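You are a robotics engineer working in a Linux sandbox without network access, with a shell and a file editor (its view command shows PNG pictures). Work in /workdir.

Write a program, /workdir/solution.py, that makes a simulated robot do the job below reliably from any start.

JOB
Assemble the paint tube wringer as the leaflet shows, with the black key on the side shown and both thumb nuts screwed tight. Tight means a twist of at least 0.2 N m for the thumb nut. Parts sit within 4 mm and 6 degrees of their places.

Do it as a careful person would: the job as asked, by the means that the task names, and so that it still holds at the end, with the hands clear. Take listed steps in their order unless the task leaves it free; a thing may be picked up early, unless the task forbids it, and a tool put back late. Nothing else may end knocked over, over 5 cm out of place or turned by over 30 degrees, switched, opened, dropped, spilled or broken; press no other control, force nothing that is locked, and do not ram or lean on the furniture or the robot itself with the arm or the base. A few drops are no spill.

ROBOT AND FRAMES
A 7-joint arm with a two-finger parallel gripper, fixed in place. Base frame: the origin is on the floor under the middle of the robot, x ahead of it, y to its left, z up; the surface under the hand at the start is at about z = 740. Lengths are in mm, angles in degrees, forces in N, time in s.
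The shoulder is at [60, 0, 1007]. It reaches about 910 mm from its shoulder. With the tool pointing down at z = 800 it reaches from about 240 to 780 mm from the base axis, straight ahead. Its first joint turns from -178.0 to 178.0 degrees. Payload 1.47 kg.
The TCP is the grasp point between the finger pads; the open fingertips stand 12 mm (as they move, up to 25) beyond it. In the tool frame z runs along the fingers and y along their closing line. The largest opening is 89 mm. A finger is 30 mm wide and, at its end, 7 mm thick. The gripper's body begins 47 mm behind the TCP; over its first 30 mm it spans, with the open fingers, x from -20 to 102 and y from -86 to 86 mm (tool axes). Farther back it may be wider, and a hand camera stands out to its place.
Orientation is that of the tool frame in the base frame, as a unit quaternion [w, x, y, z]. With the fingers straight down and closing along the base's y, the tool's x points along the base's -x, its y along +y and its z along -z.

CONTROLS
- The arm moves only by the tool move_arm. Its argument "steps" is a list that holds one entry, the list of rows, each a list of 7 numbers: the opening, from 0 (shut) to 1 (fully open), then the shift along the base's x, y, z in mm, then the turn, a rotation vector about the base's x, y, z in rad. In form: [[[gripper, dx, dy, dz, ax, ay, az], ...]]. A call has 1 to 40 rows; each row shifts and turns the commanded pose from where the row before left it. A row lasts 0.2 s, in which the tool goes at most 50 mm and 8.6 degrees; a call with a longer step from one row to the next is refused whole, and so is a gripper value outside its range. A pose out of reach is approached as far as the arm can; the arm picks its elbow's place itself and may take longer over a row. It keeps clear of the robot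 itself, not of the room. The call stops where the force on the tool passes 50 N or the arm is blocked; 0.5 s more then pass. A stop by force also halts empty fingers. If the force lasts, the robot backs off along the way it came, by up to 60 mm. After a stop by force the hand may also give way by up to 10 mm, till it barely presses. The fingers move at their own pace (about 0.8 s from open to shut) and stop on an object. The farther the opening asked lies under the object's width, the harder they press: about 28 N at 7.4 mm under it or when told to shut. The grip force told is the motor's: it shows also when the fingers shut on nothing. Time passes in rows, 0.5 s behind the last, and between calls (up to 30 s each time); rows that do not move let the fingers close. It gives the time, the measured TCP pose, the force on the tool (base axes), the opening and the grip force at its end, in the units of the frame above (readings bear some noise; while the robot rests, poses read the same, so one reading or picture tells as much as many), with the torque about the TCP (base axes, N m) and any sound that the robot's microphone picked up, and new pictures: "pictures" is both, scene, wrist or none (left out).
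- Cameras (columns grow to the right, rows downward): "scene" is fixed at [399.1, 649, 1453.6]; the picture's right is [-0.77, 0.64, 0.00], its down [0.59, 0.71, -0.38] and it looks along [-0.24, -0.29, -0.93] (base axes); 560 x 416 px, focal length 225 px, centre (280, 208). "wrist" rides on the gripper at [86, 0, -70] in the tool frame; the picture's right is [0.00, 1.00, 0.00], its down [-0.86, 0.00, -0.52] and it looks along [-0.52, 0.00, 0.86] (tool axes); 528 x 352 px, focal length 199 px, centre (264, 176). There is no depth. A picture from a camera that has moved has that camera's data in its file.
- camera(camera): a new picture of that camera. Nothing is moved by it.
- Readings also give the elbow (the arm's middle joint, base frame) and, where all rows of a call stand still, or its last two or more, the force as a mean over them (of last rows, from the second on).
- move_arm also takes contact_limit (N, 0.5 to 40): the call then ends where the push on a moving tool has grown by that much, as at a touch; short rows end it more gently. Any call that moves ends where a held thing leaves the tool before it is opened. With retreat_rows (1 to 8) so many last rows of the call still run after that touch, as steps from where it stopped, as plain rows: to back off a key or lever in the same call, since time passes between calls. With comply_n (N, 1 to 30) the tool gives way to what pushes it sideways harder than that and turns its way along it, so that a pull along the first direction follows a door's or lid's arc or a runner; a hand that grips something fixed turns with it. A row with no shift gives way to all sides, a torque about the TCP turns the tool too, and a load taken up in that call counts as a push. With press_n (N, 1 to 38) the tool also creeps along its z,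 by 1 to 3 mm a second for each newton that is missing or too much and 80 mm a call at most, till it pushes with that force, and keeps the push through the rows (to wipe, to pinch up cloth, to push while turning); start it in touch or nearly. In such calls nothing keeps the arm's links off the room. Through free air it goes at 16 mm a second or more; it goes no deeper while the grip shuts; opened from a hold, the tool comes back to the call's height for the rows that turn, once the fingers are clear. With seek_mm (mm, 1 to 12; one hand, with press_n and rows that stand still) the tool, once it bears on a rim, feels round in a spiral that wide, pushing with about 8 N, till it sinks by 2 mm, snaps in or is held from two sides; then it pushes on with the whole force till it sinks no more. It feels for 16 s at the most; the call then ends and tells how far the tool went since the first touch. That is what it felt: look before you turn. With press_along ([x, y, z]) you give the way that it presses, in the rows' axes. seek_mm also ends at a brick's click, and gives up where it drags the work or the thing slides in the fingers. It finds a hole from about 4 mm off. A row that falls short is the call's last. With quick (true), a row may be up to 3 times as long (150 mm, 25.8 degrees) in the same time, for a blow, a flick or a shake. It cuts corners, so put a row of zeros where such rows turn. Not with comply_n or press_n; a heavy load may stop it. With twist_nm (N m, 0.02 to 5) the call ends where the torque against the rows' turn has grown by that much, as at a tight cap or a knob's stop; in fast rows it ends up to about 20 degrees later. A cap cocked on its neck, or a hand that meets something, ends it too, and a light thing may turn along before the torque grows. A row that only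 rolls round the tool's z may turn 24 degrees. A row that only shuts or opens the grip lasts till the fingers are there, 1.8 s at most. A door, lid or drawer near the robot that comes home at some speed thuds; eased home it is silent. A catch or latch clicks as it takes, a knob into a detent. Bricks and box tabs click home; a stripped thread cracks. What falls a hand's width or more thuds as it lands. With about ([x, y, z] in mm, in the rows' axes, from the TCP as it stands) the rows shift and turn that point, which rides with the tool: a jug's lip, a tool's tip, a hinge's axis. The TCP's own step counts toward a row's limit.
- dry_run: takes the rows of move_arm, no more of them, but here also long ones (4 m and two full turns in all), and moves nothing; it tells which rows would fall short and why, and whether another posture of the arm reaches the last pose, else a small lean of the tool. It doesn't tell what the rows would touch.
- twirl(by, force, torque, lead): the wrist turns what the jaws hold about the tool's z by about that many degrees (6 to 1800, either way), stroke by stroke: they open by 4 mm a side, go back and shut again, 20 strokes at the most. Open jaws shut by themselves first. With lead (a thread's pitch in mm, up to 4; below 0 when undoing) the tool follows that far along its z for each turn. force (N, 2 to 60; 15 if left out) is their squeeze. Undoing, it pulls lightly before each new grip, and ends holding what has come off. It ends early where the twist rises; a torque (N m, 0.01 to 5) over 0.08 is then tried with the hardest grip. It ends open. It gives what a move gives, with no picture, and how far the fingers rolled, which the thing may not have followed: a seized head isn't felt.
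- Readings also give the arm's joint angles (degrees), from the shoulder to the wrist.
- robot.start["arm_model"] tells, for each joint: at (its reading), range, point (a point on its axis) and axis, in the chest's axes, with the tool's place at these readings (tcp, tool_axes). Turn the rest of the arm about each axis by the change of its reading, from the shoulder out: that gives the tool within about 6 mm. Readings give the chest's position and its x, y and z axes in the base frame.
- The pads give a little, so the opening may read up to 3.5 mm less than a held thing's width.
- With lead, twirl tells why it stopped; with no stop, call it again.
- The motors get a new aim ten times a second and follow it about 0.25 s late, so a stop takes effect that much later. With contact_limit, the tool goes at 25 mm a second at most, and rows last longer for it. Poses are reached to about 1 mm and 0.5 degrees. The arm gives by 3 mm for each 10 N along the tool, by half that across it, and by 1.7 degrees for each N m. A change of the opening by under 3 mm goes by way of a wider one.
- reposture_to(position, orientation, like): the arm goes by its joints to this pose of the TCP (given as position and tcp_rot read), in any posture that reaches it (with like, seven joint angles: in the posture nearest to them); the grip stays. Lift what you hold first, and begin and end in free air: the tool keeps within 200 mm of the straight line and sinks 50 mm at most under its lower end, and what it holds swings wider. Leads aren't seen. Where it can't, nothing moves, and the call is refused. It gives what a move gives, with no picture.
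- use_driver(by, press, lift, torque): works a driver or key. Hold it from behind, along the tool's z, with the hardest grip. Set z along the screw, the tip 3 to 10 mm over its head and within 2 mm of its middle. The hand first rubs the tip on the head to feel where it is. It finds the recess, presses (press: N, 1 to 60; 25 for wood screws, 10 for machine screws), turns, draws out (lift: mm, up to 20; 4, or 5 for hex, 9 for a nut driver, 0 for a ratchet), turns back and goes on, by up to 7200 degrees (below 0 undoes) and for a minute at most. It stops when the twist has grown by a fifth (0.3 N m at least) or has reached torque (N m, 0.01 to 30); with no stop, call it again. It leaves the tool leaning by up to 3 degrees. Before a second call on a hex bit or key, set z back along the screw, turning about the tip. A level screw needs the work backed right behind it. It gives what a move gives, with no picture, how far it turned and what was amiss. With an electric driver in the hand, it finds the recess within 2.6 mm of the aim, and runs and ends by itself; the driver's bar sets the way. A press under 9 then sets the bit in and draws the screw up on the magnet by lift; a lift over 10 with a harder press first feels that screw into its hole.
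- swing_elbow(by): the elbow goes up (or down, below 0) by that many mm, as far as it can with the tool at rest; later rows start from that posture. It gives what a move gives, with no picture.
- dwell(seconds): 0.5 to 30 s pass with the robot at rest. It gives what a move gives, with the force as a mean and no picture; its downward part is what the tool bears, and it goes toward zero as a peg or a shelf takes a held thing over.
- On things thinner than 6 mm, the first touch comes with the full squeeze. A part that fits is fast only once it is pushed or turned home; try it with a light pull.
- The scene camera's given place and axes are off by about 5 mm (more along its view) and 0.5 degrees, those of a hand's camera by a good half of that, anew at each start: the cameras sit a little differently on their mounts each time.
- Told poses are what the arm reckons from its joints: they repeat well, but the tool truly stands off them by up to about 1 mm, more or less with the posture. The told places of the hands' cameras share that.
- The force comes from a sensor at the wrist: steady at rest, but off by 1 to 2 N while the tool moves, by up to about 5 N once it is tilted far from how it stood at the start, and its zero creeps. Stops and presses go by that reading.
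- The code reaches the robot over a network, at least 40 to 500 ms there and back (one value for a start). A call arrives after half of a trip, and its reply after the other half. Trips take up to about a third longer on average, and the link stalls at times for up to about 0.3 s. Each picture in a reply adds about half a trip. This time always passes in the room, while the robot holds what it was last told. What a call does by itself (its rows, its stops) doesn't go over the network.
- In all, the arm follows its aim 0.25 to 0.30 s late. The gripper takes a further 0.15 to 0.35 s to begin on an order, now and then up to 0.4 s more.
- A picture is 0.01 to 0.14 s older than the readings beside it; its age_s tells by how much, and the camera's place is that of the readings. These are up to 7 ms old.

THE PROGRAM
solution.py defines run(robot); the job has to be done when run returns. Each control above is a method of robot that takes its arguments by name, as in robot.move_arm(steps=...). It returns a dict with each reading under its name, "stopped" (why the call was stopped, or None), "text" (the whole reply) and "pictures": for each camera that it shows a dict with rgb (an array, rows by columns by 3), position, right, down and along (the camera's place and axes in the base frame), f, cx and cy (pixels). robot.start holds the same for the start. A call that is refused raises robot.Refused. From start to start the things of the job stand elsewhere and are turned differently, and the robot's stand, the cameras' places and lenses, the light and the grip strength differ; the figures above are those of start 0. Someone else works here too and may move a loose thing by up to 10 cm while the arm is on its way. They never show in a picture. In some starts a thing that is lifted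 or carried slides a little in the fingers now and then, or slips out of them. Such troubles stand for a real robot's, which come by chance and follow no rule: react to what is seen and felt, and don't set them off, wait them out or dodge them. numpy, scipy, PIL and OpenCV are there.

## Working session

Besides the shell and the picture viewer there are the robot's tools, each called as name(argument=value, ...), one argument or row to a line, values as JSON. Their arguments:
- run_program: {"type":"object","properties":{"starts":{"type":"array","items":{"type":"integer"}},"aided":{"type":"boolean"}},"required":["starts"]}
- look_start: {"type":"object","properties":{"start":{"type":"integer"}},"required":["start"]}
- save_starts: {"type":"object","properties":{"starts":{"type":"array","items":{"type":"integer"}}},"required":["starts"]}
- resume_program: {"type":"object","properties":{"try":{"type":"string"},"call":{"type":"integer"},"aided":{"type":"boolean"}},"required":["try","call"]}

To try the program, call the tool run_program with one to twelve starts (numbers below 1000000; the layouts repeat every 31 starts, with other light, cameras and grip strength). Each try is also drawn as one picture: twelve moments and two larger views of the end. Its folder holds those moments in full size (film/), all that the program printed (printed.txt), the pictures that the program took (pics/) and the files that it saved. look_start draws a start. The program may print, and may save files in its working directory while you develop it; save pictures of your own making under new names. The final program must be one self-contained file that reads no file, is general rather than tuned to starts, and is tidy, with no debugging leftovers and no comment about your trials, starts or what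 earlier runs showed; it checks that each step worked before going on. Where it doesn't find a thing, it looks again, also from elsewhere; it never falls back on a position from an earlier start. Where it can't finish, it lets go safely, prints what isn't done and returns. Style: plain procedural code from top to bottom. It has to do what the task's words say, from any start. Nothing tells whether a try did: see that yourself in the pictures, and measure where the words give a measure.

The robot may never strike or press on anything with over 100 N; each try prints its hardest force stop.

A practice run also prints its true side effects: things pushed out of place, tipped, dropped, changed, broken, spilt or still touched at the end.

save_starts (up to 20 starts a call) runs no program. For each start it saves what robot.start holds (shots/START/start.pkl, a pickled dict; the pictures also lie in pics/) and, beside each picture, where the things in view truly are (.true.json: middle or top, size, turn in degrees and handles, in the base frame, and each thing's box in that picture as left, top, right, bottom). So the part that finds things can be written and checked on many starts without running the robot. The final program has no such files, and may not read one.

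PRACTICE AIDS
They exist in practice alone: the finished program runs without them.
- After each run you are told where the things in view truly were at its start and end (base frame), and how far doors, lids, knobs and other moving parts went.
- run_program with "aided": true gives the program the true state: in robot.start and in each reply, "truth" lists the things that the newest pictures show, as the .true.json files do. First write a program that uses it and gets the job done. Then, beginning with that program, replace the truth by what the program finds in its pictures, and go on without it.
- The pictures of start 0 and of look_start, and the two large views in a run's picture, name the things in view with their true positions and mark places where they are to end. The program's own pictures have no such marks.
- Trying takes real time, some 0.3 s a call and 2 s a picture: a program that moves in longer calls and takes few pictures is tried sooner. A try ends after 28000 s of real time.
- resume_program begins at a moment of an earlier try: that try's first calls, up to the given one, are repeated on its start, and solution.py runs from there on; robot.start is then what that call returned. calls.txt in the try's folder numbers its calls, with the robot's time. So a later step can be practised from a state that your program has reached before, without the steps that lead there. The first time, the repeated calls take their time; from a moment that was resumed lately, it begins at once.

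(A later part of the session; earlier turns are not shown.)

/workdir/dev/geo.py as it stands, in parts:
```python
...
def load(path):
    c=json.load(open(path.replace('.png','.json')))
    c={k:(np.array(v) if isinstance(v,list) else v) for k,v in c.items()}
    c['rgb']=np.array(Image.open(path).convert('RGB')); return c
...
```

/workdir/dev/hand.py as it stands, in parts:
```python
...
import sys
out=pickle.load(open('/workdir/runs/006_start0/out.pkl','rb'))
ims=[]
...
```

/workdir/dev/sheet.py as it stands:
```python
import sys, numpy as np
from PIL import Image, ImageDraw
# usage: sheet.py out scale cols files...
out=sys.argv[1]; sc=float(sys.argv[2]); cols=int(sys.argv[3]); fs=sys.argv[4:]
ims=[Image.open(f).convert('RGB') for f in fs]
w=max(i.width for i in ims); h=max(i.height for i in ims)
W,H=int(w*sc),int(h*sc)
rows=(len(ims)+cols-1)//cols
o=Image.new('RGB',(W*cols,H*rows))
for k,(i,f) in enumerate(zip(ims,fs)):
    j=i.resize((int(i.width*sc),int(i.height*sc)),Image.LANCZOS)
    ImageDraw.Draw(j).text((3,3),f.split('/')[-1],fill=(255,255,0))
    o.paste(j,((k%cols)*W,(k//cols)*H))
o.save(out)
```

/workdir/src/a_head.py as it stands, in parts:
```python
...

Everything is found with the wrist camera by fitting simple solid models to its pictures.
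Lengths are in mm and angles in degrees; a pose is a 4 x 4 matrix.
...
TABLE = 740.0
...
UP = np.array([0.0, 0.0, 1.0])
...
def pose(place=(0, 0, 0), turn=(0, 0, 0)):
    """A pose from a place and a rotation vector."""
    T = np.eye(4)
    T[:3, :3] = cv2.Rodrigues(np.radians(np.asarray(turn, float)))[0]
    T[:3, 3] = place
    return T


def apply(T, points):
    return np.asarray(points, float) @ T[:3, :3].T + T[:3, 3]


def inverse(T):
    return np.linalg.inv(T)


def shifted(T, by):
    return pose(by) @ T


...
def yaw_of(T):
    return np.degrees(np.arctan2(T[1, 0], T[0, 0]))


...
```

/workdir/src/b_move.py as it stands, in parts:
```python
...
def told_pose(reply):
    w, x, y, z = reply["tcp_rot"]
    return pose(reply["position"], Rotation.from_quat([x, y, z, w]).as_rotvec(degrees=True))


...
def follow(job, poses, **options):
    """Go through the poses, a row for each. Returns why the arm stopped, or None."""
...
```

run_program(
  starts=[1,6,13,28],
)

```text
start 1: the program ran to its end; ended at 16 s after 10 calls; force stops 0; side effects: none; picture: runs/008_start1/film.png
truly, at the start (base frame, mm): rimmed roller middle [242.0, 745.0, 767.0], turned -42.0 degrees; key roller middle [303.0, 793.0, 767.0], turned -42.0 degrees; bearing block middle [267.0, 454.0, 756.0], turned -145.0 degrees; bearing block middle [381.0, 645.0, 756.0], turned 178.0 degrees; bridge plate middle [547.0, 478.0, 752.0], turned -173.0 degrees; thumb nut middle [316.0, 416.0, 747.0], turned 25.0 degrees; thumb nut middle [374.0, 480.0, 747.0], turned -117.0 degrees
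truly, at the end (base frame, mm): rimmed roller middle [242.0, 745.0, 767.0], turned -42.0 degrees; key roller middle [303.0, 793.0, 767.0], turned -42.0 degrees; bearing block middle [267.0, 454.0, 756.0], turned -145.0 degrees; bearing block middle [381.0, 645.0, 756.0], turned 178.0 degrees; bridge plate middle [547.0, 478.0, 752.0], turned -173.0 degrees; thumb nut middle [316.0, 416.0, 747.0], turned 25.0 degrees; thumb nut middle [374.0, 480.0, 747.0], turned -117.0 degrees
None [538.9, -101.8, 989.5] [21.5, 3.5, -34.3, 109.8, 1.9, 67.2, -91.5]

start 6: the program ran to its end; ended at 15 s after 10 calls; force stops 0; side effects: none; picture: runs/008_start6/film.png
truly, at the start (base frame, mm): rimmed roller middle [604.0, 379.0, 767.0], turned -126.0 degrees; key roller middle [658.0, 323.0, 767.0], turned -126.0 degrees; bearing block middle [488.0, 65.0, 756.0], turned 83.0 degrees; bearing block middle [536.0, -31.0, 756.0], turned 25.0 degrees; bridge plate middle [636.0, -130.0, 752.0], turned 78.0 degrees; thumb nut middle [697.0, 171.0, 749.0], turned -48.0 degrees; thumb nut middle [733.0, 59.0, 747.0], turned -133.0 degrees; roller cradle middle [635.0, 356.0, 754.0], turned -126.0 degrees
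truly, at the end (base frame, mm): rimmed roller middle [604.0, 379.0, 767.0], turned -126.0 degrees; key roller middle [658.0, 323.0, 767.0], turned -126.0 degrees; bearing block middle [488.0, 65.0, 756.0], turned 83.0 degrees; bearing block middle [536.0, -31.0, 756.0], turned 25.0 degrees; bridge plate middle [636.0, -130.0, 752.0], turned 78.0 degrees; thumb nut middle [697.0, 171.0, 749.0], turned -48.0 degrees; thumb nut middle [733.0, 59.0, 747.0], turned -133.0 degrees
None [539.6, -100.9, 989.4] [61.4, 12.8, -78.8, 109.4, 13.5, 68.6, -100.3]

start 13: the program ran to its end; ended at 14 s after 10 calls; force stops 0; side effects: none; picture: runs/008_start13/film.png
truly, at the start (base frame, mm): rimmed roller middle [630.0, 239.0, 767.0], turned -100.0 degrees; key roller middle [703.0, 213.0, 767.0], turned -100.0 degrees; bearing block middle [563.0, -123.0, 756.0], turned 51.0 degrees; bearing block middle [695.0, 90.0, 756.0], turned 162.0 degrees; bridge plate middle [458.0, -242.0, 752.0], turned 152.0 degrees; thumb nut middle [495.0, -155.0, 747.0], turned -34.0 degrees; thumb nut middle [688.0, -36.0, 747.0], turned 98.0 degrees
truly, at the end (base frame, mm): rimmed roller middle [630.0, 239.0, 767.0], turned -100.0 degrees; key roller middle [703.0, 213.0, 767.0], turned -100.0 degrees; bearing block middle [563.0, -123.0, 756.0], turned 51.0 degrees; bearing block middle [695.0, 90.0, 756.0], turned 162.0 degrees; bridge plate middle [458.0, -242.0, 752.0], turned 152.0 degrees; thumb nut middle [495.0, -155.0, 747.0], turned -34.0 degrees; thumb nut middle [688.0, -36.0, 747.0], turned 98.0 degrees; roller cradle middle [667.0, 233.0, 754.0], turned -100.0 degrees
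None [539.0, -102.6, 990.7] [63.4, 18.1, -83.6, 108.5, 19.2, 70.7, -104.5]

start 28: the program ran to its end; ended at 20 s after 11 calls; force stops 0; side effects: none; picture: runs/008_start28/film.png
truly, at the start (base frame, mm): rimmed roller middle [655.0, 346.0, 767.0], turned -111.0 degrees; key roller middle [721.0, 306.0, 767.0], turned -111.0 degrees; bearing block middle [591.0, 17.0, 756.0], turned -126.0 degrees; bearing block middle [711.0, 6.0, 756.0], turned 149.0 degrees; bridge plate middle [479.0, 231.0, 752.0], turned -108.0 degrees; thumb nut middle [720.0, -77.0, 747.0], turned 58.0 degrees; thumb nut middle [750.0, 103.0, 747.0], turned 148.0 degrees
truly, at the end (base frame, mm): rimmed roller middle [655.0, 346.0, 767.0], turned -111.0 degrees; key roller middle [721.0, 306.0, 767.0], turned -111.0 degrees; bearing block middle [591.0, 17.0, 756.0], turned -126.0 degrees; bearing block middle [711.0, 6.0, 756.0], turned 149.0 degrees; bridge plate middle [479.0, 231.0, 752.0], turned -108.0 degrees; thumb nut middle [720.0, -77.0, 747.0], turned 58.0 degrees; thumb nut middle [750.0, 103.0, 747.0], turned 148.0 degrees; blank canvas middle [718.0, -425.0, 793.0], turned -90.0 degrees; canvas block middle [718.0, -425.0, 762.0], turned -90.0 degrees
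None [538.9, -101.7, 990.2] [-115.2, -20.6, 93.8, 108.8, 22.2, 71.1, -106.7]
```

```bash
cd /workdir && python3 dev/sheet.py dev/a.png 1 3 $(ls runs/008_start6/pics/*_wrist.png | tail -3) $(ls runs/008_start1/pics/*_wrist.png | sed -n 2,4p)
```

```text
(no output)
```

View /workdir/dev/a.png

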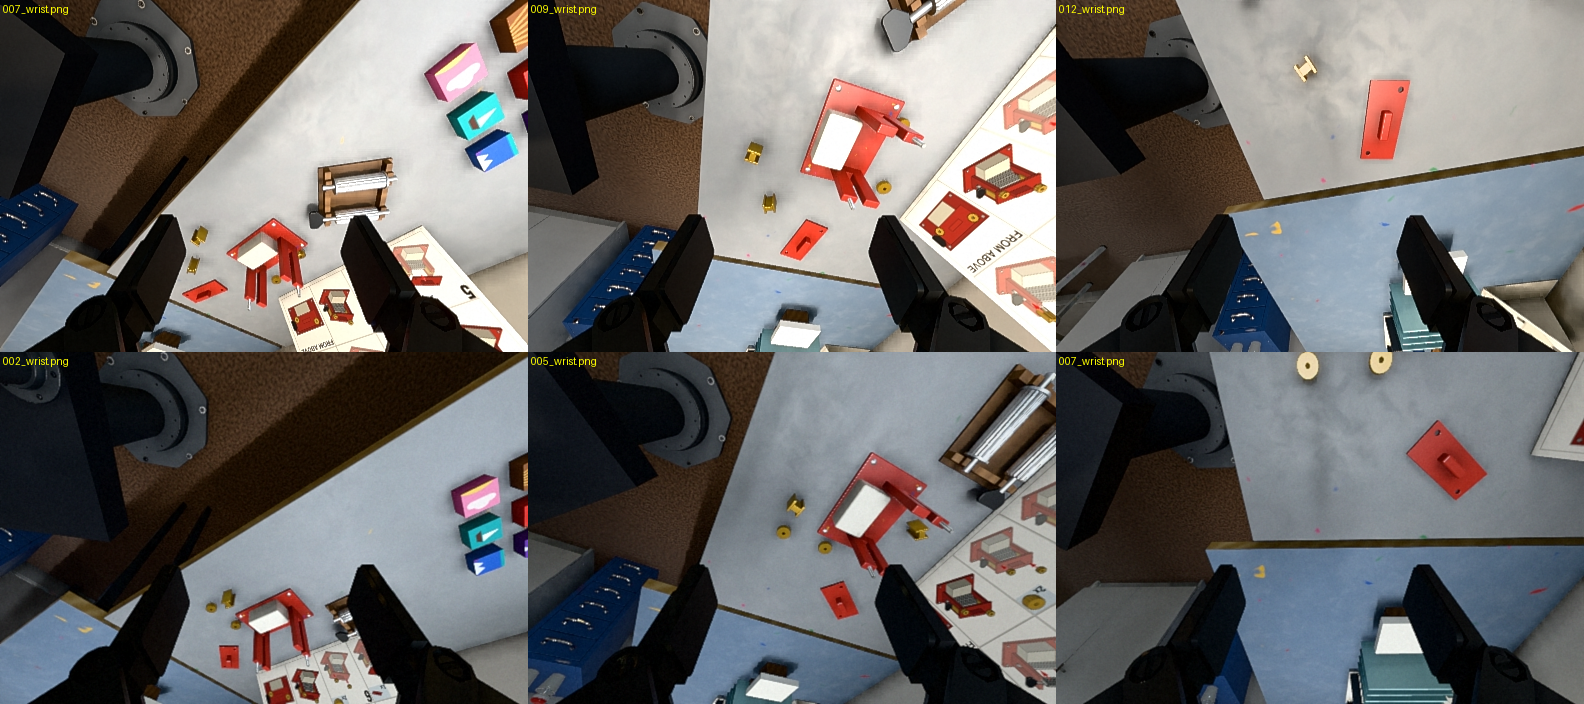

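```bash
cd /workdir && cat > src/c_shapes.py <<'E'
# ---------------------------------------------------------------- shapes
# A shape is a list of solids. A solid fills the box from lo to hi, or is the cylinder along one
# axis inside that box. A hole is only a rim to be seen. Plain solids lack the thing's colour.

def box(xs, ys, zs, plain=False):
    lo, hi = np.sort(np.array([xs, ys, zs], float), axis=1).T
    return SimpleNamespace(lo=lo, hi=hi, axis=None, hole=False, plain=plain)


def upright(x, y, radius, zs, plain=False, hole=False):
    solid = box((x - radius, x + radius), (y - radius, y + radius), zs, plain)
    solid.axis, solid.hole = 2, hole
    return solid


def shaft(xs, radius):
    solid = box(xs, (-radius, radius), (-radius, radius))
    solid.axis = 0
    return solid


def both(size):
    return -size, size


# The frame's x runs along the rollers toward the key's side; its white table lies toward -y.
POST_TOP, STUD_TOP = 100.0, 120.7
STUDS = [(50.0, -17.0), (-50.0, 17.0)]
FRAME = [box(both(80), (-74.7, 40.2), (0, 5.8)), box(both(39.7), (-69.6, -20.2), (5.8, 40), plain=True)]
for side in (1, -1):
    FRAME += [box((side * 44.6, side * 55.5), ys, (5.8, top))
              for ys, top in (((-27.4, -6.2), POST_TOP), ((-6.2, 6.2), 28.8), ((6.2, 27.4), POST_TOP))]
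FRAME += [upright(x, y, 2.4, (POST_TOP, STUD_TOP), plain=True) for x, y in STUDS]

CRADLE = [box(both(62), both(60), (0, 6))] + [box((s * 46, s * 56), both(64), (6, 24)) for s in (1, -1)]
RIMMED_ROLLER = [shaft(both(62), 4.8), shaft(both(40.4), 12.8), shaft((40.4, 43), 15.3), shaft((-43, -40.4), 15.3)]
KEY = box((71, 88), both(22), both(2.2), plain=True)
KEY_ROLLER = [shaft((-62, 61), 4.8), shaft(both(38), 12.8), KEY]
BLOCK = [box(both(7.25), both(4.8), both(16.5))] + [box((s * 7.25, s * 10.25), both(10.8), both(16.5)) for s in (1, -1)]
PLATE = [box(both(62), both(28), (0, 5.8)), box(both(21.5), both(5.7), (5.8, 24))]
PLATE += [upright(x, y, 3.8, (0, 5.8), hole=True) for x, y in STUDS]
NUT = [upright(0, 0, 12.4, both(7)), upright(0, 0, 3.15, both(7), hole=True)]


def tip_reach(opening):
    """How far the fingertips stand beyond the TCP."""
    return np.interp(opening, [0, 12, 27, 40, 62, 89], [24.3, 25.1, 25.1, 24.1, 20.8, 12.3])


def hand_shape(opening):
    """The fingers (first four solids), their links, the gripper's body and its camera."""
    tip, half = tip_reach(opening), opening / 2
    shape = []
    for thick, wide, zs in ((7, 15, (tip - 10, tip)), (12.5, 15, (tip - 41, tip - 10)),
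                            (24, 14, (tip - 55, tip - 41)), (min(50, 86 - half), 12, (-85, tip - 55))):
        shape += [box(both(wide), (s * half, s * (half + thick)), zs) for s in (1, -1)]
    return shape + [box(both(23), both(52), (-80, -47)), box(both(37), both(52), (-250, -80)),
                    box((-56, -37), both(20), (-124, -83)), box((70, 105), both(16), (-100, -64)),
                    box((37, 80), both(6), (-125, -90))]


def corners(solid):
    """Points whose hull is the solid."""
    if solid.axis is None:
        unit = np.array(list(np.ndindex(2, 2, 2)), float)
    else:
        angle = np.tile(np.linspace(0, 2 * np.pi, 16, endpoint=False), 2)
        unit = np.c_[np.repeat([0, 1], 16), 0.5 + 0.5 * np.cos(angle), 0.5 + 0.5 * np.sin(angle)]
        unit = np.roll(unit, solid.axis, axis=1)
    return solid.lo + unit * (solid.hi - solid.lo)


def outline(shape, eye, step):
    """Points on a shape's edges and contours as seen from eye, with the edges' directions."""
    points, tangents = [], []
    for solid in shape:
        size, middle = solid.hi - solid.lo, (solid.hi + solid.lo) / 2
        for a in range(3) if solid.axis is None else [solid.axis]:
            e0, e1, e2 = np.roll(np.eye(3), -a, axis=0)
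            if solid.axis is None:
                offsets = [(s * e1 + t * e2) * size / 2 for s in (1, -1) for t in (1, -1)]
            else:
                radius, seen = size @ e1 / 2, eye - middle
                angle = np.linspace(0, 2 * np.pi, max(16, int(8 * radius / step)), endpoint=False)[:, None]
                for end in [np.sign(seen[a])] if solid.hole else [1, -1]:
                    points.append(middle + end * e0 * size / 2 + radius * (np.cos(angle) * e1 + np.sin(angle) * e2))
                    tangents.append(np.cos(angle) * e2 - np.sin(angle) * e1)
                distance, offsets = np.hypot(seen @ e1, seen @ e2), []
                if not solid.hole and distance > radius:
                    angles = np.arctan2(seen @ e2, seen @ e1) + np.arccos(radius / distance) * np.array([1, -1])
                    offsets = [radius * (np.cos(t) * e1 + np.sin(t) * e2) for t in angles]
            count = int(max(size[a] - 2, 0) / step) + 1
            along = ((np.arange(count) + 0.5) / count - 0.5)[:, None] * max(size[a] - 2, 0) * e0
            for offset in offsets:
                points.append(middle + offset + along)
                tangents.append(np.tile(e0, (count, 1)))
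    return np.vstack(points), np.vstack(tangents)


def screened(shape, eye, points, grow):
    """Which points the shape, grown by so much all round, hides from eye (all in the shape's axes)."""
    rays = points - eye
    rays[np.abs(rays) < 1e-9] = 1e-9
    hidden = np.zeros(len(points), bool)
    for solid in shape:
        if solid.hole:
            continue
        near, far = np.sort([(solid.lo - grow - eye) / rays, (solid.hi + grow - eye) / rays], axis=0)
        enter, leave = near.max(axis=1), far.min(axis=1)
        if solid.axis is not None:
            across = [a for a in range(3) if a != solid.axis]
            start, way = (eye - (solid.lo + solid.hi) / 2)[across], rays[:, across]
            radius = (solid.hi - solid.lo)[across[0]] / 2 + grow
            a, b = (way ** 2).sum(axis=1), way @ start
            root = np.sqrt(np.maximum(b * b - a * (start @ start - radius ** 2), 0))
            enter, leave = np.maximum(enter, (-b - root) / a), np.minimum(leave, (root - b) / a)
        hidden |= (enter < leave) & (enter < 1) & (enter > 0)
    return hidden


E
cat > src/d_see.py <<'E'
# ---------------------------------------------------------------- pictures

def colour_maps(rgb):
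    """Where the picture is red paint, brass, wood, fluted metal or black, judged against its greys."""
    soft = cv2.GaussianBlur(rgb, (0, 0), 0.7)
    top = soft.max(axis=2)
    greys = soft[(soft.min(axis=2) > 0.72 * top) & (top > 50) & (top < 250)]
    grey = np.median(greys, axis=0) if len(greys) > 500 else np.full(3, 128.0)
    balanced = (soft * grey.mean() / grey).astype(np.float32)
    hue, _, value = cv2.split(cv2.cvtColor(balanced, cv2.COLOR_RGB2HSV))
    hue = (hue + 180) % 360 - 180
    tint = (value - balanced.min(axis=2)) / (value + 15)
    light = rgb.mean(axis=2)
    ripple = np.abs(light - cv2.GaussianBlur(light, (0, 0), 1.5)) * (cv2.dilate(tint, np.ones((3, 3))) < 0.25)
    return {"red": (np.abs(hue) < 17) & (tint > 0.17),
            "brass": (hue > 34) & (hue < 66) & (tint > 0.2),
            "wood": (hue > 15) & (hue < 40) & (tint > 0.25),
            "metal": (cv2.GaussianBlur(ripple, (0, 0), 2) > 0.03 * grey.mean()) & (tint < 0.25),
            "black": (value < 0.55 * grey.mean()) & (tint < 0.25)}


def make_view(picture, tool, opening):
    told = pose(picture["position"])
    told[:3, :3] = Rotation.from_matrix(np.c_[picture["right"], picture["down"], picture["along"]]).as_matrix()
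    rgb = picture["rgb"].astype(np.float32)
    return SimpleNamespace(rgb=rgb, maps=colour_maps(rgb), told=told, camera=told, f=picture["f"],
                           centre=np.array([picture["cx"], picture["cy"]]) - 0.5,
                           tool=tool, hand=hand_shape(opening)[:9])


def look(job):
    """A fresh picture from the wrist camera, once the arm has come to rest."""
    follow(job, [job.aim], pictures="wrist")
    view = make_view(job.reply["pictures"]["wrist"], job.tool, job.reply["opening"])
    view.camera = view.told @ job.mount
    return view


def project(view, points):
    local = apply(inverse(view.camera), points)
    return view.centre + view.f * local[..., :2] / np.maximum(local[..., 2:], 1.0)


def on_level(view, pixel, z):
    """The point at height z that shows at this pixel."""
    ray = view.camera[:3, :3] @ np.r_[(np.asarray(pixel) - view.centre) / view.f, 1]
    return view.camera[:3, 3] + ray * (z - view.camera[2, 3]) / min(ray[2], -0.05)


def paint(view, shape, T, plain=1):
    """The shape's silhouette: 1 for its coloured solids, plain for the others."""
    mask = np.zeros(view.rgb.shape[:2], np.uint8)
    solids = [(apply(T, corners(solid)), solid.plain) for solid in shape if not solid.hole]
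    for points, is_plain in sorted(solids, key=lambda entry: entry[0][:, 2].max()):
        hull = cv2.convexHull(np.clip(project(view, points) * 16, -60000, 60000).astype(np.int32))
        cv2.fillConvexPoly(mask, hull, plain if is_plain else 1, shift=4)
    return mask


def in_sight(view, points, screens):
    """Which points are inside the picture and behind neither the hand nor one of the screens."""
    pixels = project(view, points)
    seen = ((pixels > 4) & (pixels < np.array(view.rgb.shape[1::-1]) - 5)).all(axis=1)
    for shape, T, grow in [(view.hand, view.tool, 1.5)] + [(thing.shape, thing.pose, 0.5) for thing in screens]:
        back = inverse(T)
        seen &= ~screened(shape, apply(back, view.camera[:3, 3]), apply(back, points), grow)
    return seen


def match_edges(view, shape, T, span, screens):
    """Look across each visible model edge, up to span pixels, for an edge in the picture."""
    eye = apply(inverse(T), view.camera[:3, 3])
    local, tangents = outline(shape, eye, 2.5 * np.linalg.norm(eye) / view.f)
    points = apply(T, local)
    pixels = project(view, points)
    along = project(view, apply(T, local + 0.1 * tangents)) - pixels
    length = np.linalg.norm(along, axis=1)
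    keep = ~screened(shape, eye, local, -0.15) & in_sight(view, points, screens)
    keep &= length > 0.025 * view.f / np.linalg.norm(eye)
    points, pixels, along = points[keep], pixels[keep], along[keep] / length[keep, None]
    normals = along[:, ::-1] * [-1, 1]
    if not keep.any():
        return points, normals, np.zeros(0), np.zeros(0)
    steps = np.arange(-span - 1, span + 1.01, 0.5)
    profile = 0
    for aside in (-1, 0, 1):
        at = (pixels[:, None] + steps[:, None] * normals[:, None] + aside * along[:, None]).astype(np.float32)
        profile = profile + cv2.remap(view.rgb, at, None, cv2.INTER_CUBIC, borderMode=cv2.BORDER_REPLICATE) / 3
    slope = np.linalg.norm(profile[:, 2:] - profile[:, :-2], axis=2)
    before, here, after, steps = slope[:, :-2], slope[:, 1:-1], slope[:, 2:], steps[2:-2]
    merit = here * (here >= after) * (here > before) * np.exp(-(steps / span) ** 2)
    best = np.arange(len(points)), merit.argmax(axis=1)
    bend = np.minimum(before[best] - 2 * here[best] + after[best], -1e-6)
    offsets = steps[best[1]] + np.clip(0.25 * (before[best] - after[best]) / bend, -0.5, 0.5)
    weights = np.minimum(here[best] / 40, 1) * (here[best] > 8) * (merit[best] > 0)
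    return points, normals, offsets, weights


def fit(views, shape, T, play, spans=(4, 3, 2, 1.5, 1.5), screens=(), axes=np.eye(4), mount_play=None):
    """Move a shape till its edges lie on those in the views. Returns its pose and the share of edges that do.

    play gives how far off T may be: three shifts and three turns, along the given axes. With
    mount_play the camera's place on its mount is adjusted too, in the views themselves.
    """
    spread = np.maximum(np.r_[play, np.zeros(6) if mount_play is None else mount_play], 1e-4)
    total, basis, share = np.zeros(12), axes[:3, :3], 0.0
    for span in spans:
        slopes, offsets, weights = [], [], []
        for view in views:
            points, normals, offset, weight = match_edges(view, shape, T, span, screens)
            local = apply(inverse(view.camera), points)
            pull = np.c_[normals, -(normals * local[:, :2]).sum(axis=1) / local[:, 2]] * view.f / local[:, 2:]
            in_base = pull @ view.camera[:3, :3].T
            slopes.append(np.c_[in_base @ basis, np.radians(np.cross(points - T[:3, 3], in_base) @ basis),
                                -pull, -np.radians(np.cross(local, pull))])
            offsets.append(offset)
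            weights.append(weight)
        slopes, offsets, weights = np.vstack(slopes), np.concatenate(offsets), np.concatenate(weights)
        if len(offsets) < 15:
            return T, 0.0
        change = np.zeros(12)
        for _ in range(6):
            trust = weights / (1 + ((offsets - slopes @ change) / max(0.5, span / 4)) ** 2)
            normal = slopes.T @ (slopes * trust[:, None]) + np.diag(4 / spread ** 2)
            change = np.linalg.solve(normal, slopes.T @ (trust * offsets) - 4 * total / spread ** 2)
        total += change
        share = np.mean((np.abs(offsets - slopes @ change) < 0.8) & (weights > 0))
        place = T[:3, 3] + basis @ change[:3]
        T = pose(turn=basis @ change[3:6]) @ T
        T[:3, 3] = place
        if mount_play is not None:
            for view in views:
                view.camera = view.camera @ pose(change[6:9], change[9:])
    return T, share


def unseen(view, screens):
    """The pixels taken up by the hand and the screens."""
    mask = paint(view, view.hand, view.tool)
    for thing in screens:
        mask |= paint(view, thing.shape, thing.pose)
    return cv2.dilate(mask, np.ones((5, 5))) > 0


def overlap(view, shape, T, colour, blind, slide=0):
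    """How well the silhouette covers the colour and nothing else, sliding it by up to so many pixels.

    Returns the best score, 0 to 1, and the pose that goes with it.
    """
    mask = paint(view, shape, T, plain=0)
    if mask.sum() < 40:
        return 0.0, T
    around = cv2.dilate(mask, np.ones((9, 9)))
    left, top, width, height = cv2.boundingRect(around)
    inside, around = (m[top:top + height, left:left + width].astype(np.float32) for m in (mask, around))
    window = np.s_[top:top + height + 2 * slide, left:left + width + 2 * slide]
    known, coloured = (np.pad(m, slide)[window].astype(np.float32) for m in (~blind, view.maps[colour] & ~blind))
    hits = cv2.matchTemplate(coloured, inside, cv2.TM_CCORR)
    area = np.maximum(cv2.matchTemplate(known, inside, cv2.TM_CCORR), 0.75 * inside.sum())
    scores = hits / (area + cv2.matchTemplate(coloured, around, cv2.TM_CCORR) - hits)
    _, score, _, where = cv2.minMaxLoc(scores)
    moved = on_level(view, project(view, T[:3, 3]) + where - slide, T[2, 3])
    return score, shifted(T, moved - T[:3, 3])


def patches(view, colour, blind, least, most):
    """The middles, just above the table, of the patches of a colour with an area in this range (mm2)."""
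    mask = cv2.morphologyEx((view.maps[colour] & ~blind).astype(np.uint8), cv2.MORPH_OPEN, np.ones((3, 3)))
    mask = cv2.morphologyEx(mask, cv2.MORPH_CLOSE, np.ones((3, 3)))
    _, _, stats, middles = cv2.connectedComponentsWithStats(mask)
    places = []
    for pixels, middle in zip(stats[1:, cv2.CC_STAT_AREA], middles[1:]):
        place = on_level(view, middle, TABLE + 15)
        distance = np.linalg.norm(place - view.camera[:3, 3])
        depth = apply(inverse(view.camera), place)[2]
        if least < pixels * depth ** 3 / distance / view.f ** 2 < most and distance < 2 * (view.camera[2, 3] - TABLE):
            places.append(place)
    return places


def search(view, kind, place, blind):
    """The best score and pose of a kind of thing lying near a place, in any of the ways that it rests."""
    slide = int(0.35 * kind.size * view.f / apply(inverse(view.camera), place)[2]) + 3
    best = 0.0, None
    for rest in kind.rests:
        def lying(at, yaw):
            return pose((at[0], at[1], TABLE), UP * yaw) @ rest

        tries = []
        for yaw in range(0, kind.symmetry, 12):
            score, T = overlap(view, kind.shape, lying(place, yaw), kind.colour, blind, slide)
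            tries.append((score, yaw, T[:3, 3]))
        for step in (4, 2):
            _, yaw, at = max(tries, key=lambda entry: entry[0])
            tries = []
            for turn in (0, -step, step) if kind.symmetry > 1 else (0,):
                score, T = overlap(view, kind.shape, lying(at, yaw + turn), kind.colour, blind, slide // 3 + 1)
                tries.append((score, yaw + turn, T[:3, 3]))
        score, yaw, at = max(tries, key=lambda entry: entry[0])
        if score > best[0]:
            best = score, lying(at, yaw)
    return best


E
cat > dev/t_common.py <<'E'
import sys, json, glob, pickle, time
from PIL import Image
for f in sorted(glob.glob('/workdir/src/*.py')): exec(compile(open(f).read(),f,'exec'))
np.set_printoptions(precision=2,suppress=True,linewidth=150)
MOUNT=np.eye(4); MOUNT[:3,:3]=np.array([[0,1,0],[-.8541,0,-.52],[-.52,0,.8541]]).T; MOUNT[:3,3]=[86.3,0,-69.6]
def loadv(path,opening=89,mount=np.eye(4)):
    c=json.load(open(path.replace('.png','.json'))); c['rgb']=np.array(Image.open(path).convert('RGB'))
    v=make_view(c,np.eye(4),opening); v.tool=v.told@inverse(MOUNT); v.camera=v.told@mount; v.path=path; return v
def overlay(v,items,sc=1,crop=None,screens=()):
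    im=cv2.resize(v.rgb.astype(np.uint8),None,fx=sc,fy=sc,interpolation=cv2.INTER_CUBIC); al=[]
    for shape,T,*col in items:
        uv=project(v,match_edges(v,shape,T,2,screens)[0]); al.append(uv)
        for u in uv: cv2.circle(im,tuple(((u+.5)*sc).astype(int)),1 if sc>2 else 0,col[0] if col else (0,255,0),-1)
    if crop and len(np.vstack(al)):
        al=np.vstack(al); a=np.maximum((al.min(0)-crop)*sc,0).astype(int); b=((al.max(0)+crop)*sc).astype(int); im=im[a[1]:b[1],a[0]:b[0]]
    return im
def classes(v):
    o=np.full(v.rgb.shape,110,np.uint8)
    for k,c in (('black',(0,0,0)),('metal',(0,255,255)),('wood',(120,70,20)),('red',(255,0,0)),('brass',(255,255,0))): o[v.maps[k]]=c
    o[unseen(v,[])]//=2; o[unseen(v,[]),2]=160
    return o
def tile(ims,path='/workdir/dev/a.png',W=1600):
    rows=[];cur=[];w=0
    for i in ims:
        if w+i.shape[1]>W and cur: rows.append(cur);cur=[];w=0
        cur.append(i);w+=i.shape[1]
    rows.append(cur);W=max(sum(i.shape[1] for i in r) for r in rows)
    o=np.zeros((sum(max(i.shape[0] for i in r) for r in rows),W,3),np.uint8);y=0
    for r in rows:
        x=0
        for i in r: o[y:y+i.shape[0],x:x+i.shape[1]]=i;x+=i.shape[1]
        y+=max(i.shape[0] for i in r)
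    Image.fromarray(o).save(path)
def sp(T): return f"{T[:3,3]} yaw {yaw_of(T):.1f} tilt {np.degrees(np.arccos(min(1,T[2,2]))):.1f}"
E
cat > dev/t1.py <<'E'
from t_common import *
fs=['008_start6/pics/009','008_start1/pics/005','005_start0/pics/063','008_start13/pics/007','008_start28/pics/007','005_start0/pics/011']
vs=[loadv(f'/workdir/runs/{f}_wrist.png') if glob.glob(f'/workdir/runs/{f}_wrist.png') else loadv(sorted(glob.glob('/workdir/runs/'+f[:-3]+'*_wrist.png'))[3]) for f in fs]
tile([v.rgb.astype(np.uint8) for v in vs[3:]]+[classes(v) for v in vs[3:]+vs[:3]])
K=SimpleNamespace(shape=FRAME,colour='red',size=160,symmetry=360,rests=[pose()])
for d in sorted(glob.glob('/workdir/runs/008_*')):
  for f in sorted(glob.glob(d+'/pics/*_wrist.png'))[1:]:
    v=loadv(f); b=unseen(v,[])
    for p in patches(v,'red',b,4000,60000):
        t=time.time(); s,T=search(v,K,p,b)
        if T is None: continue
        T2,sh=fit([v],FRAME,T,(10,10,5,0,0,5)); print(f[14:],p,f'{s:.2f}',sp(T),'|',sp(T2),f'{sh:.2f} {time.time()-t:.1f}s')
E
cd dev; python3 t1.py
```

```text
008_start1/pics/002_wrist.png [352.31 591.55 755.  ] 0.83 [336.45 585.42 740.  ] yaw -46.0 tilt 0.0 | [333.92 584.65 740.09] yaw -45.2 tilt 0.0 0.80 0.1s
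008_start1/pics/005_wrist.png [314.28 591.77 755.  ] 0.88 [333.25 586.47 740.  ] yaw -44.0 tilt 0.0 | [330.3  586.15 742.02] yaw -45.1 tilt 0.0 0.84 0.2s
008_start1/pics/005_wrist.png [526.35 481.88 755.  ] 0.56 [443.6 521.6 740. ] yaw -46.0 tilt 0.0 | [442.19 521.21 737.71] yaw -46.5 tilt 0.0 0.24 0.1s
008_start1/pics/007_wrist.png [534.68 483.25 755.  ] 0.44 [567.61 476.02 740.  ] yaw 8.0 tilt 0.0 | [565.71 475.59 739.04] yaw 7.4 tilt 0.0 0.17 0.2s
008_start13/pics/007_wrist.png [610.4    3.82 755.  ] 0.85 [596.94  24.63 740.  ] yaw -90.0 tilt 0.0 | [600.13  19.56 735.48] yaw -90.5 tilt 0.0 0.85 0.1s
008_start13/pics/010_wrist.png [593.73  28.6  755.  ] 0.91 [597.73  22.6  740.  ] yaw -90.0 tilt 0.0 | [598.2   22.61 737.19] yaw -90.2 tilt 0.0 0.83 0.1s
008_start13/pics/012_wrist.png [596.23 -15.93 755.  ] 0.94 [598.86  22.33 740.  ] yaw -90.0 tilt 0.0 | [598.34  23.81 739.42] yaw -90.3 tilt 0.0 0.90 0.2s
008_start13/pics/012_wrist.png [ 460.41 -232.15  755.  ] 0.51 [ 435.9  -244.76  740.  ] yaw -28.0 tilt 0.0 | [ 437.05 -245.23  736.12] yaw -26.6 tilt 0.0 0.28 0.1s
008_start28/pics/006_wrist.png [612.72 213.11 755.  ] 0.48 [522.4  262.13 740.  ] yaw 2.0 tilt 0.0 | [525.14 260.38 741.18] yaw 1.4 tilt 0.0 0.28 0.1s
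008_start28/pics/009_wrist.png [472.73 243.43 755.  ] 0.50 [534.61 240.84 740.  ] yaw -14.0 tilt 0.0 | [533.32 240.02 737.15] yaw -16.5 tilt 0.0 0.28 0.1s
008_start28/pics/009_wrist.png [654.45 174.37 755.  ] 0.84 [647.74 177.33 740.  ] yaw -90.0 tilt 0.0 | [650.41 173.85 733.14] yaw -90.5 tilt 0.0 0.79 0.1s
008_start28/pics/011_wrist.png [481.68 229.53 755.  ] 0.73 [476.07 253.12 740.  ] yaw -106.0 tilt 0.0 | [473.55 254.12 736.99] yaw -108.4 tilt 0.0 0.31 0.2s
008_start28/pics/011_wrist.png [641.52 191.89 755.  ] 0.91 [647.82 176.35 740.  ] yaw -90.0 tilt 0.0 | [648.81 176.26 734.99] yaw -90.3 tilt 0.0 0.86 0.2s
008_start28/pics/011_wrist.png [980.44  78.27 755.  ] 0.39 [1028.18   91.76  740.  ] yaw 66.0 tilt 0.0 | [1028.31   89.73  740.46] yaw 65.6 tilt 0.0 0.30 0.1s
008_start6/pics/007_wrist.png [660.13 113.69 755.  ] 0.86 [647.77 122.54 740.  ] yaw -90.0 tilt 0.0 | [647.5  122.81 738.99] yaw -90.7 tilt 0.0 0.84 0.1s
008_start6/pics/009_wrist.png [644.14 138.46 755.  ] 0.91 [647.91 126.65 740.  ] yaw -90.0 tilt 0.0 | [646.87 128.27 743.22] yaw -90.5 tilt 0.0 0.92 0.2s
008_start6/pics/009_wrist.png [923.24  31.3  755.  ] 0.36 [937.61  32.4  740.  ] yaw 154.0 tilt 0.0 | [939.74  30.63 738.06] yaw 153.7 tilt 0.0 0.25 0.1s
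008_start6/pics/009_wrist.png [ 630.25 -112.    755.  ] 0.42 [667.09 -15.88 740.  ] yaw -130.0 tilt 0.0 | [665.13 -13.3  742.46] yaw -129.4 tilt 0.0 0.29 0.1s
008_start6/pics/012_wrist.png [ 636.74 -116.25  755.  ] 0.48 [ 645.18 -144.74  740.  ] yaw 78.0 tilt 0.0 | [ 644.45 -146.62  739.38] yaw 77.6 tilt 0.0 0.21 0.2s
```

View /workdir/dev/a.png

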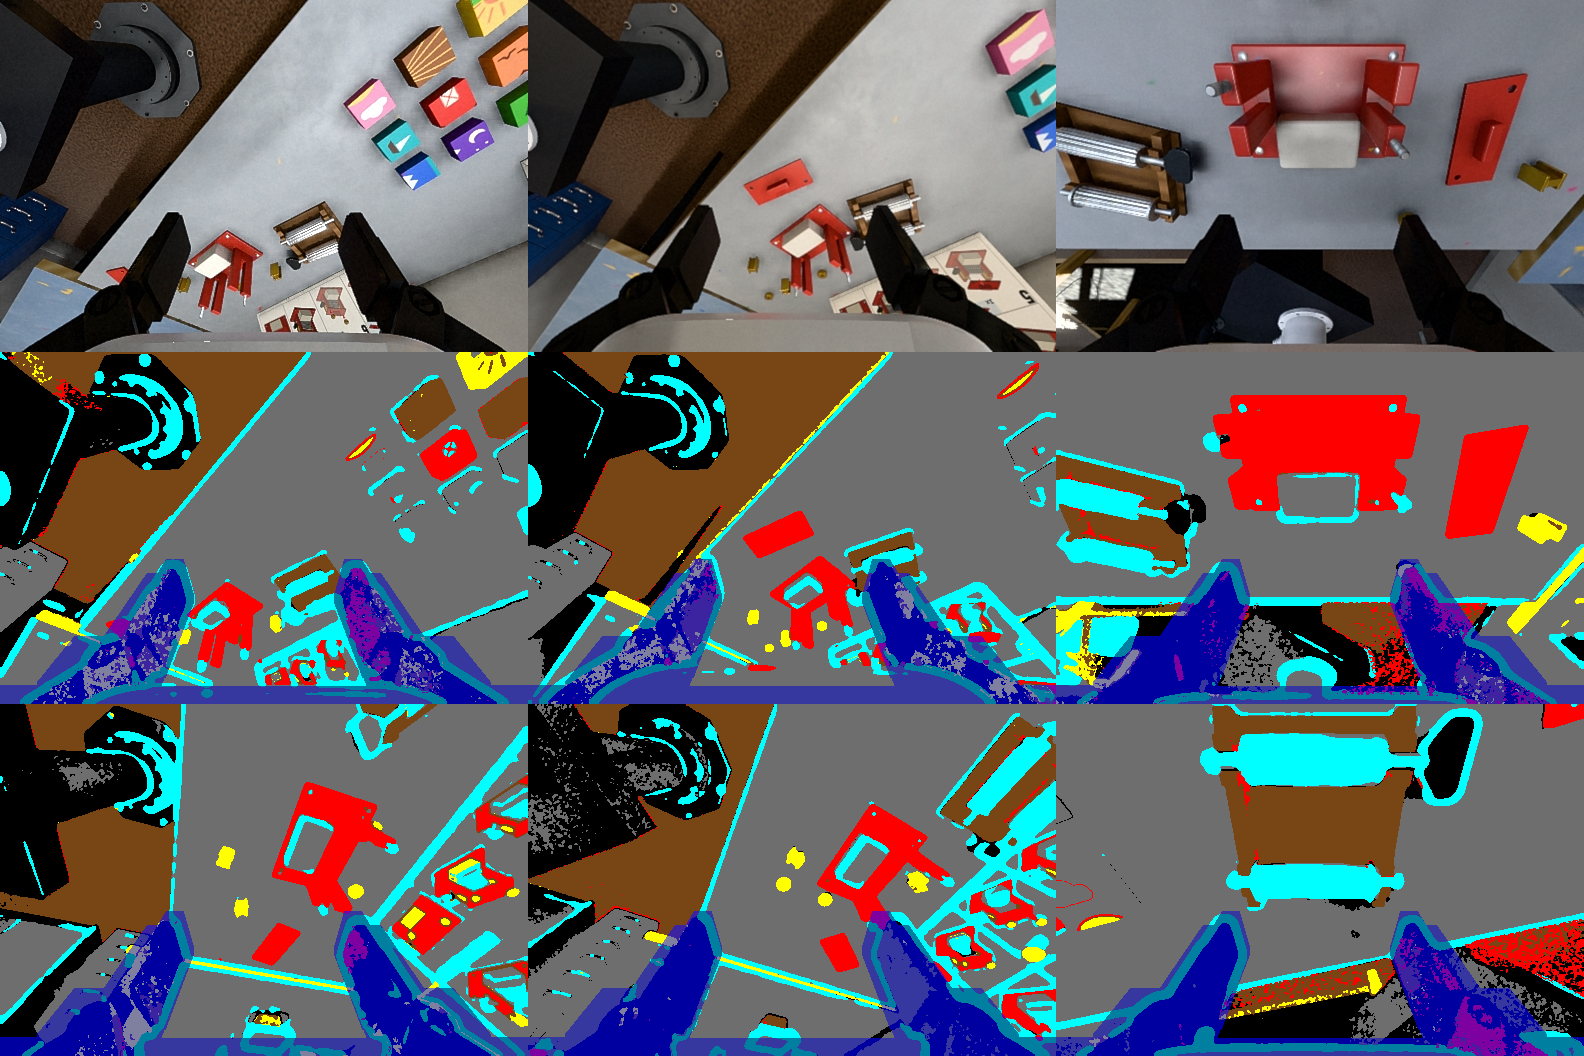

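```bash
cd /workdir/dev && cat > t2.py <<'E'
from t_common import *
from scipy.optimize import least_squares
M=pose([.3,-1.2,1.7],[-.2,.1,-.07])
v=loadv('/workdir/runs/004_start0/pics/001_wrist.png',mount=M)
uv=np.array([[1215,209],[359,207],[315,848],[1257,843]])/3-.5
def LT(x): return pose((x[0],x[1],740+x[5]),UP*x[2])@pose(turn=(x[3],0,0))
def res(x): return np.r_[(project(v,apply(LT(x),[[-210,0,0],[210,0,0],[210,x[4],0],[-210,x[4],0]]))-uv).ravel(),x[5]*.1]
r=least_squares(res,[600,450,-48,60,300,0]);print(r.x,r.fun)
T=LT(r.x)
xx,yy=np.meshgrid(np.arange(-220,220,.5),np.arange(310,-10,-.5))
ims=[];acc=0;cnt=0
for k in (1,3,4,8,10):
    w=loadv(f'/workdir/runs/004_start0/pics/{k:03d}_wrist.png',mount=M)
    q=project(w,apply(T,np.stack([xx,yy,0*xx],-1))).astype(np.float32)
    ok=cv2.remap((~unseen(w,[])).astype(np.float32),q,None,0)
    acc=acc+cv2.remap(w.maps['red'].astype(np.float32),q,None,0)*ok; cnt=cnt+ok
    if k==1: im=cv2.remap(w.rgb,q,None,1).astype(np.uint8)
m=acc/np.maximum(cnt,1)
o=np.repeat((m*255).astype(np.uint8)[...,None],3,2)
for x in range(-200,220,20):
    for y in range(0,310,20): cv2.circle(o,((x+220)*2,(310-y)*2),2,(255,0,0) if x%100==0 or y%100==0 else (0,255,0),-1)
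tile([im,o],W=2000)
E
python3 t2.py
```

```text
[595.84 452.   -48.16  60.12 299.9    6.12] [-0.23  0.05 -0.1  -0.13  0.15 -0.22  0.15  0.22  0.61]
```

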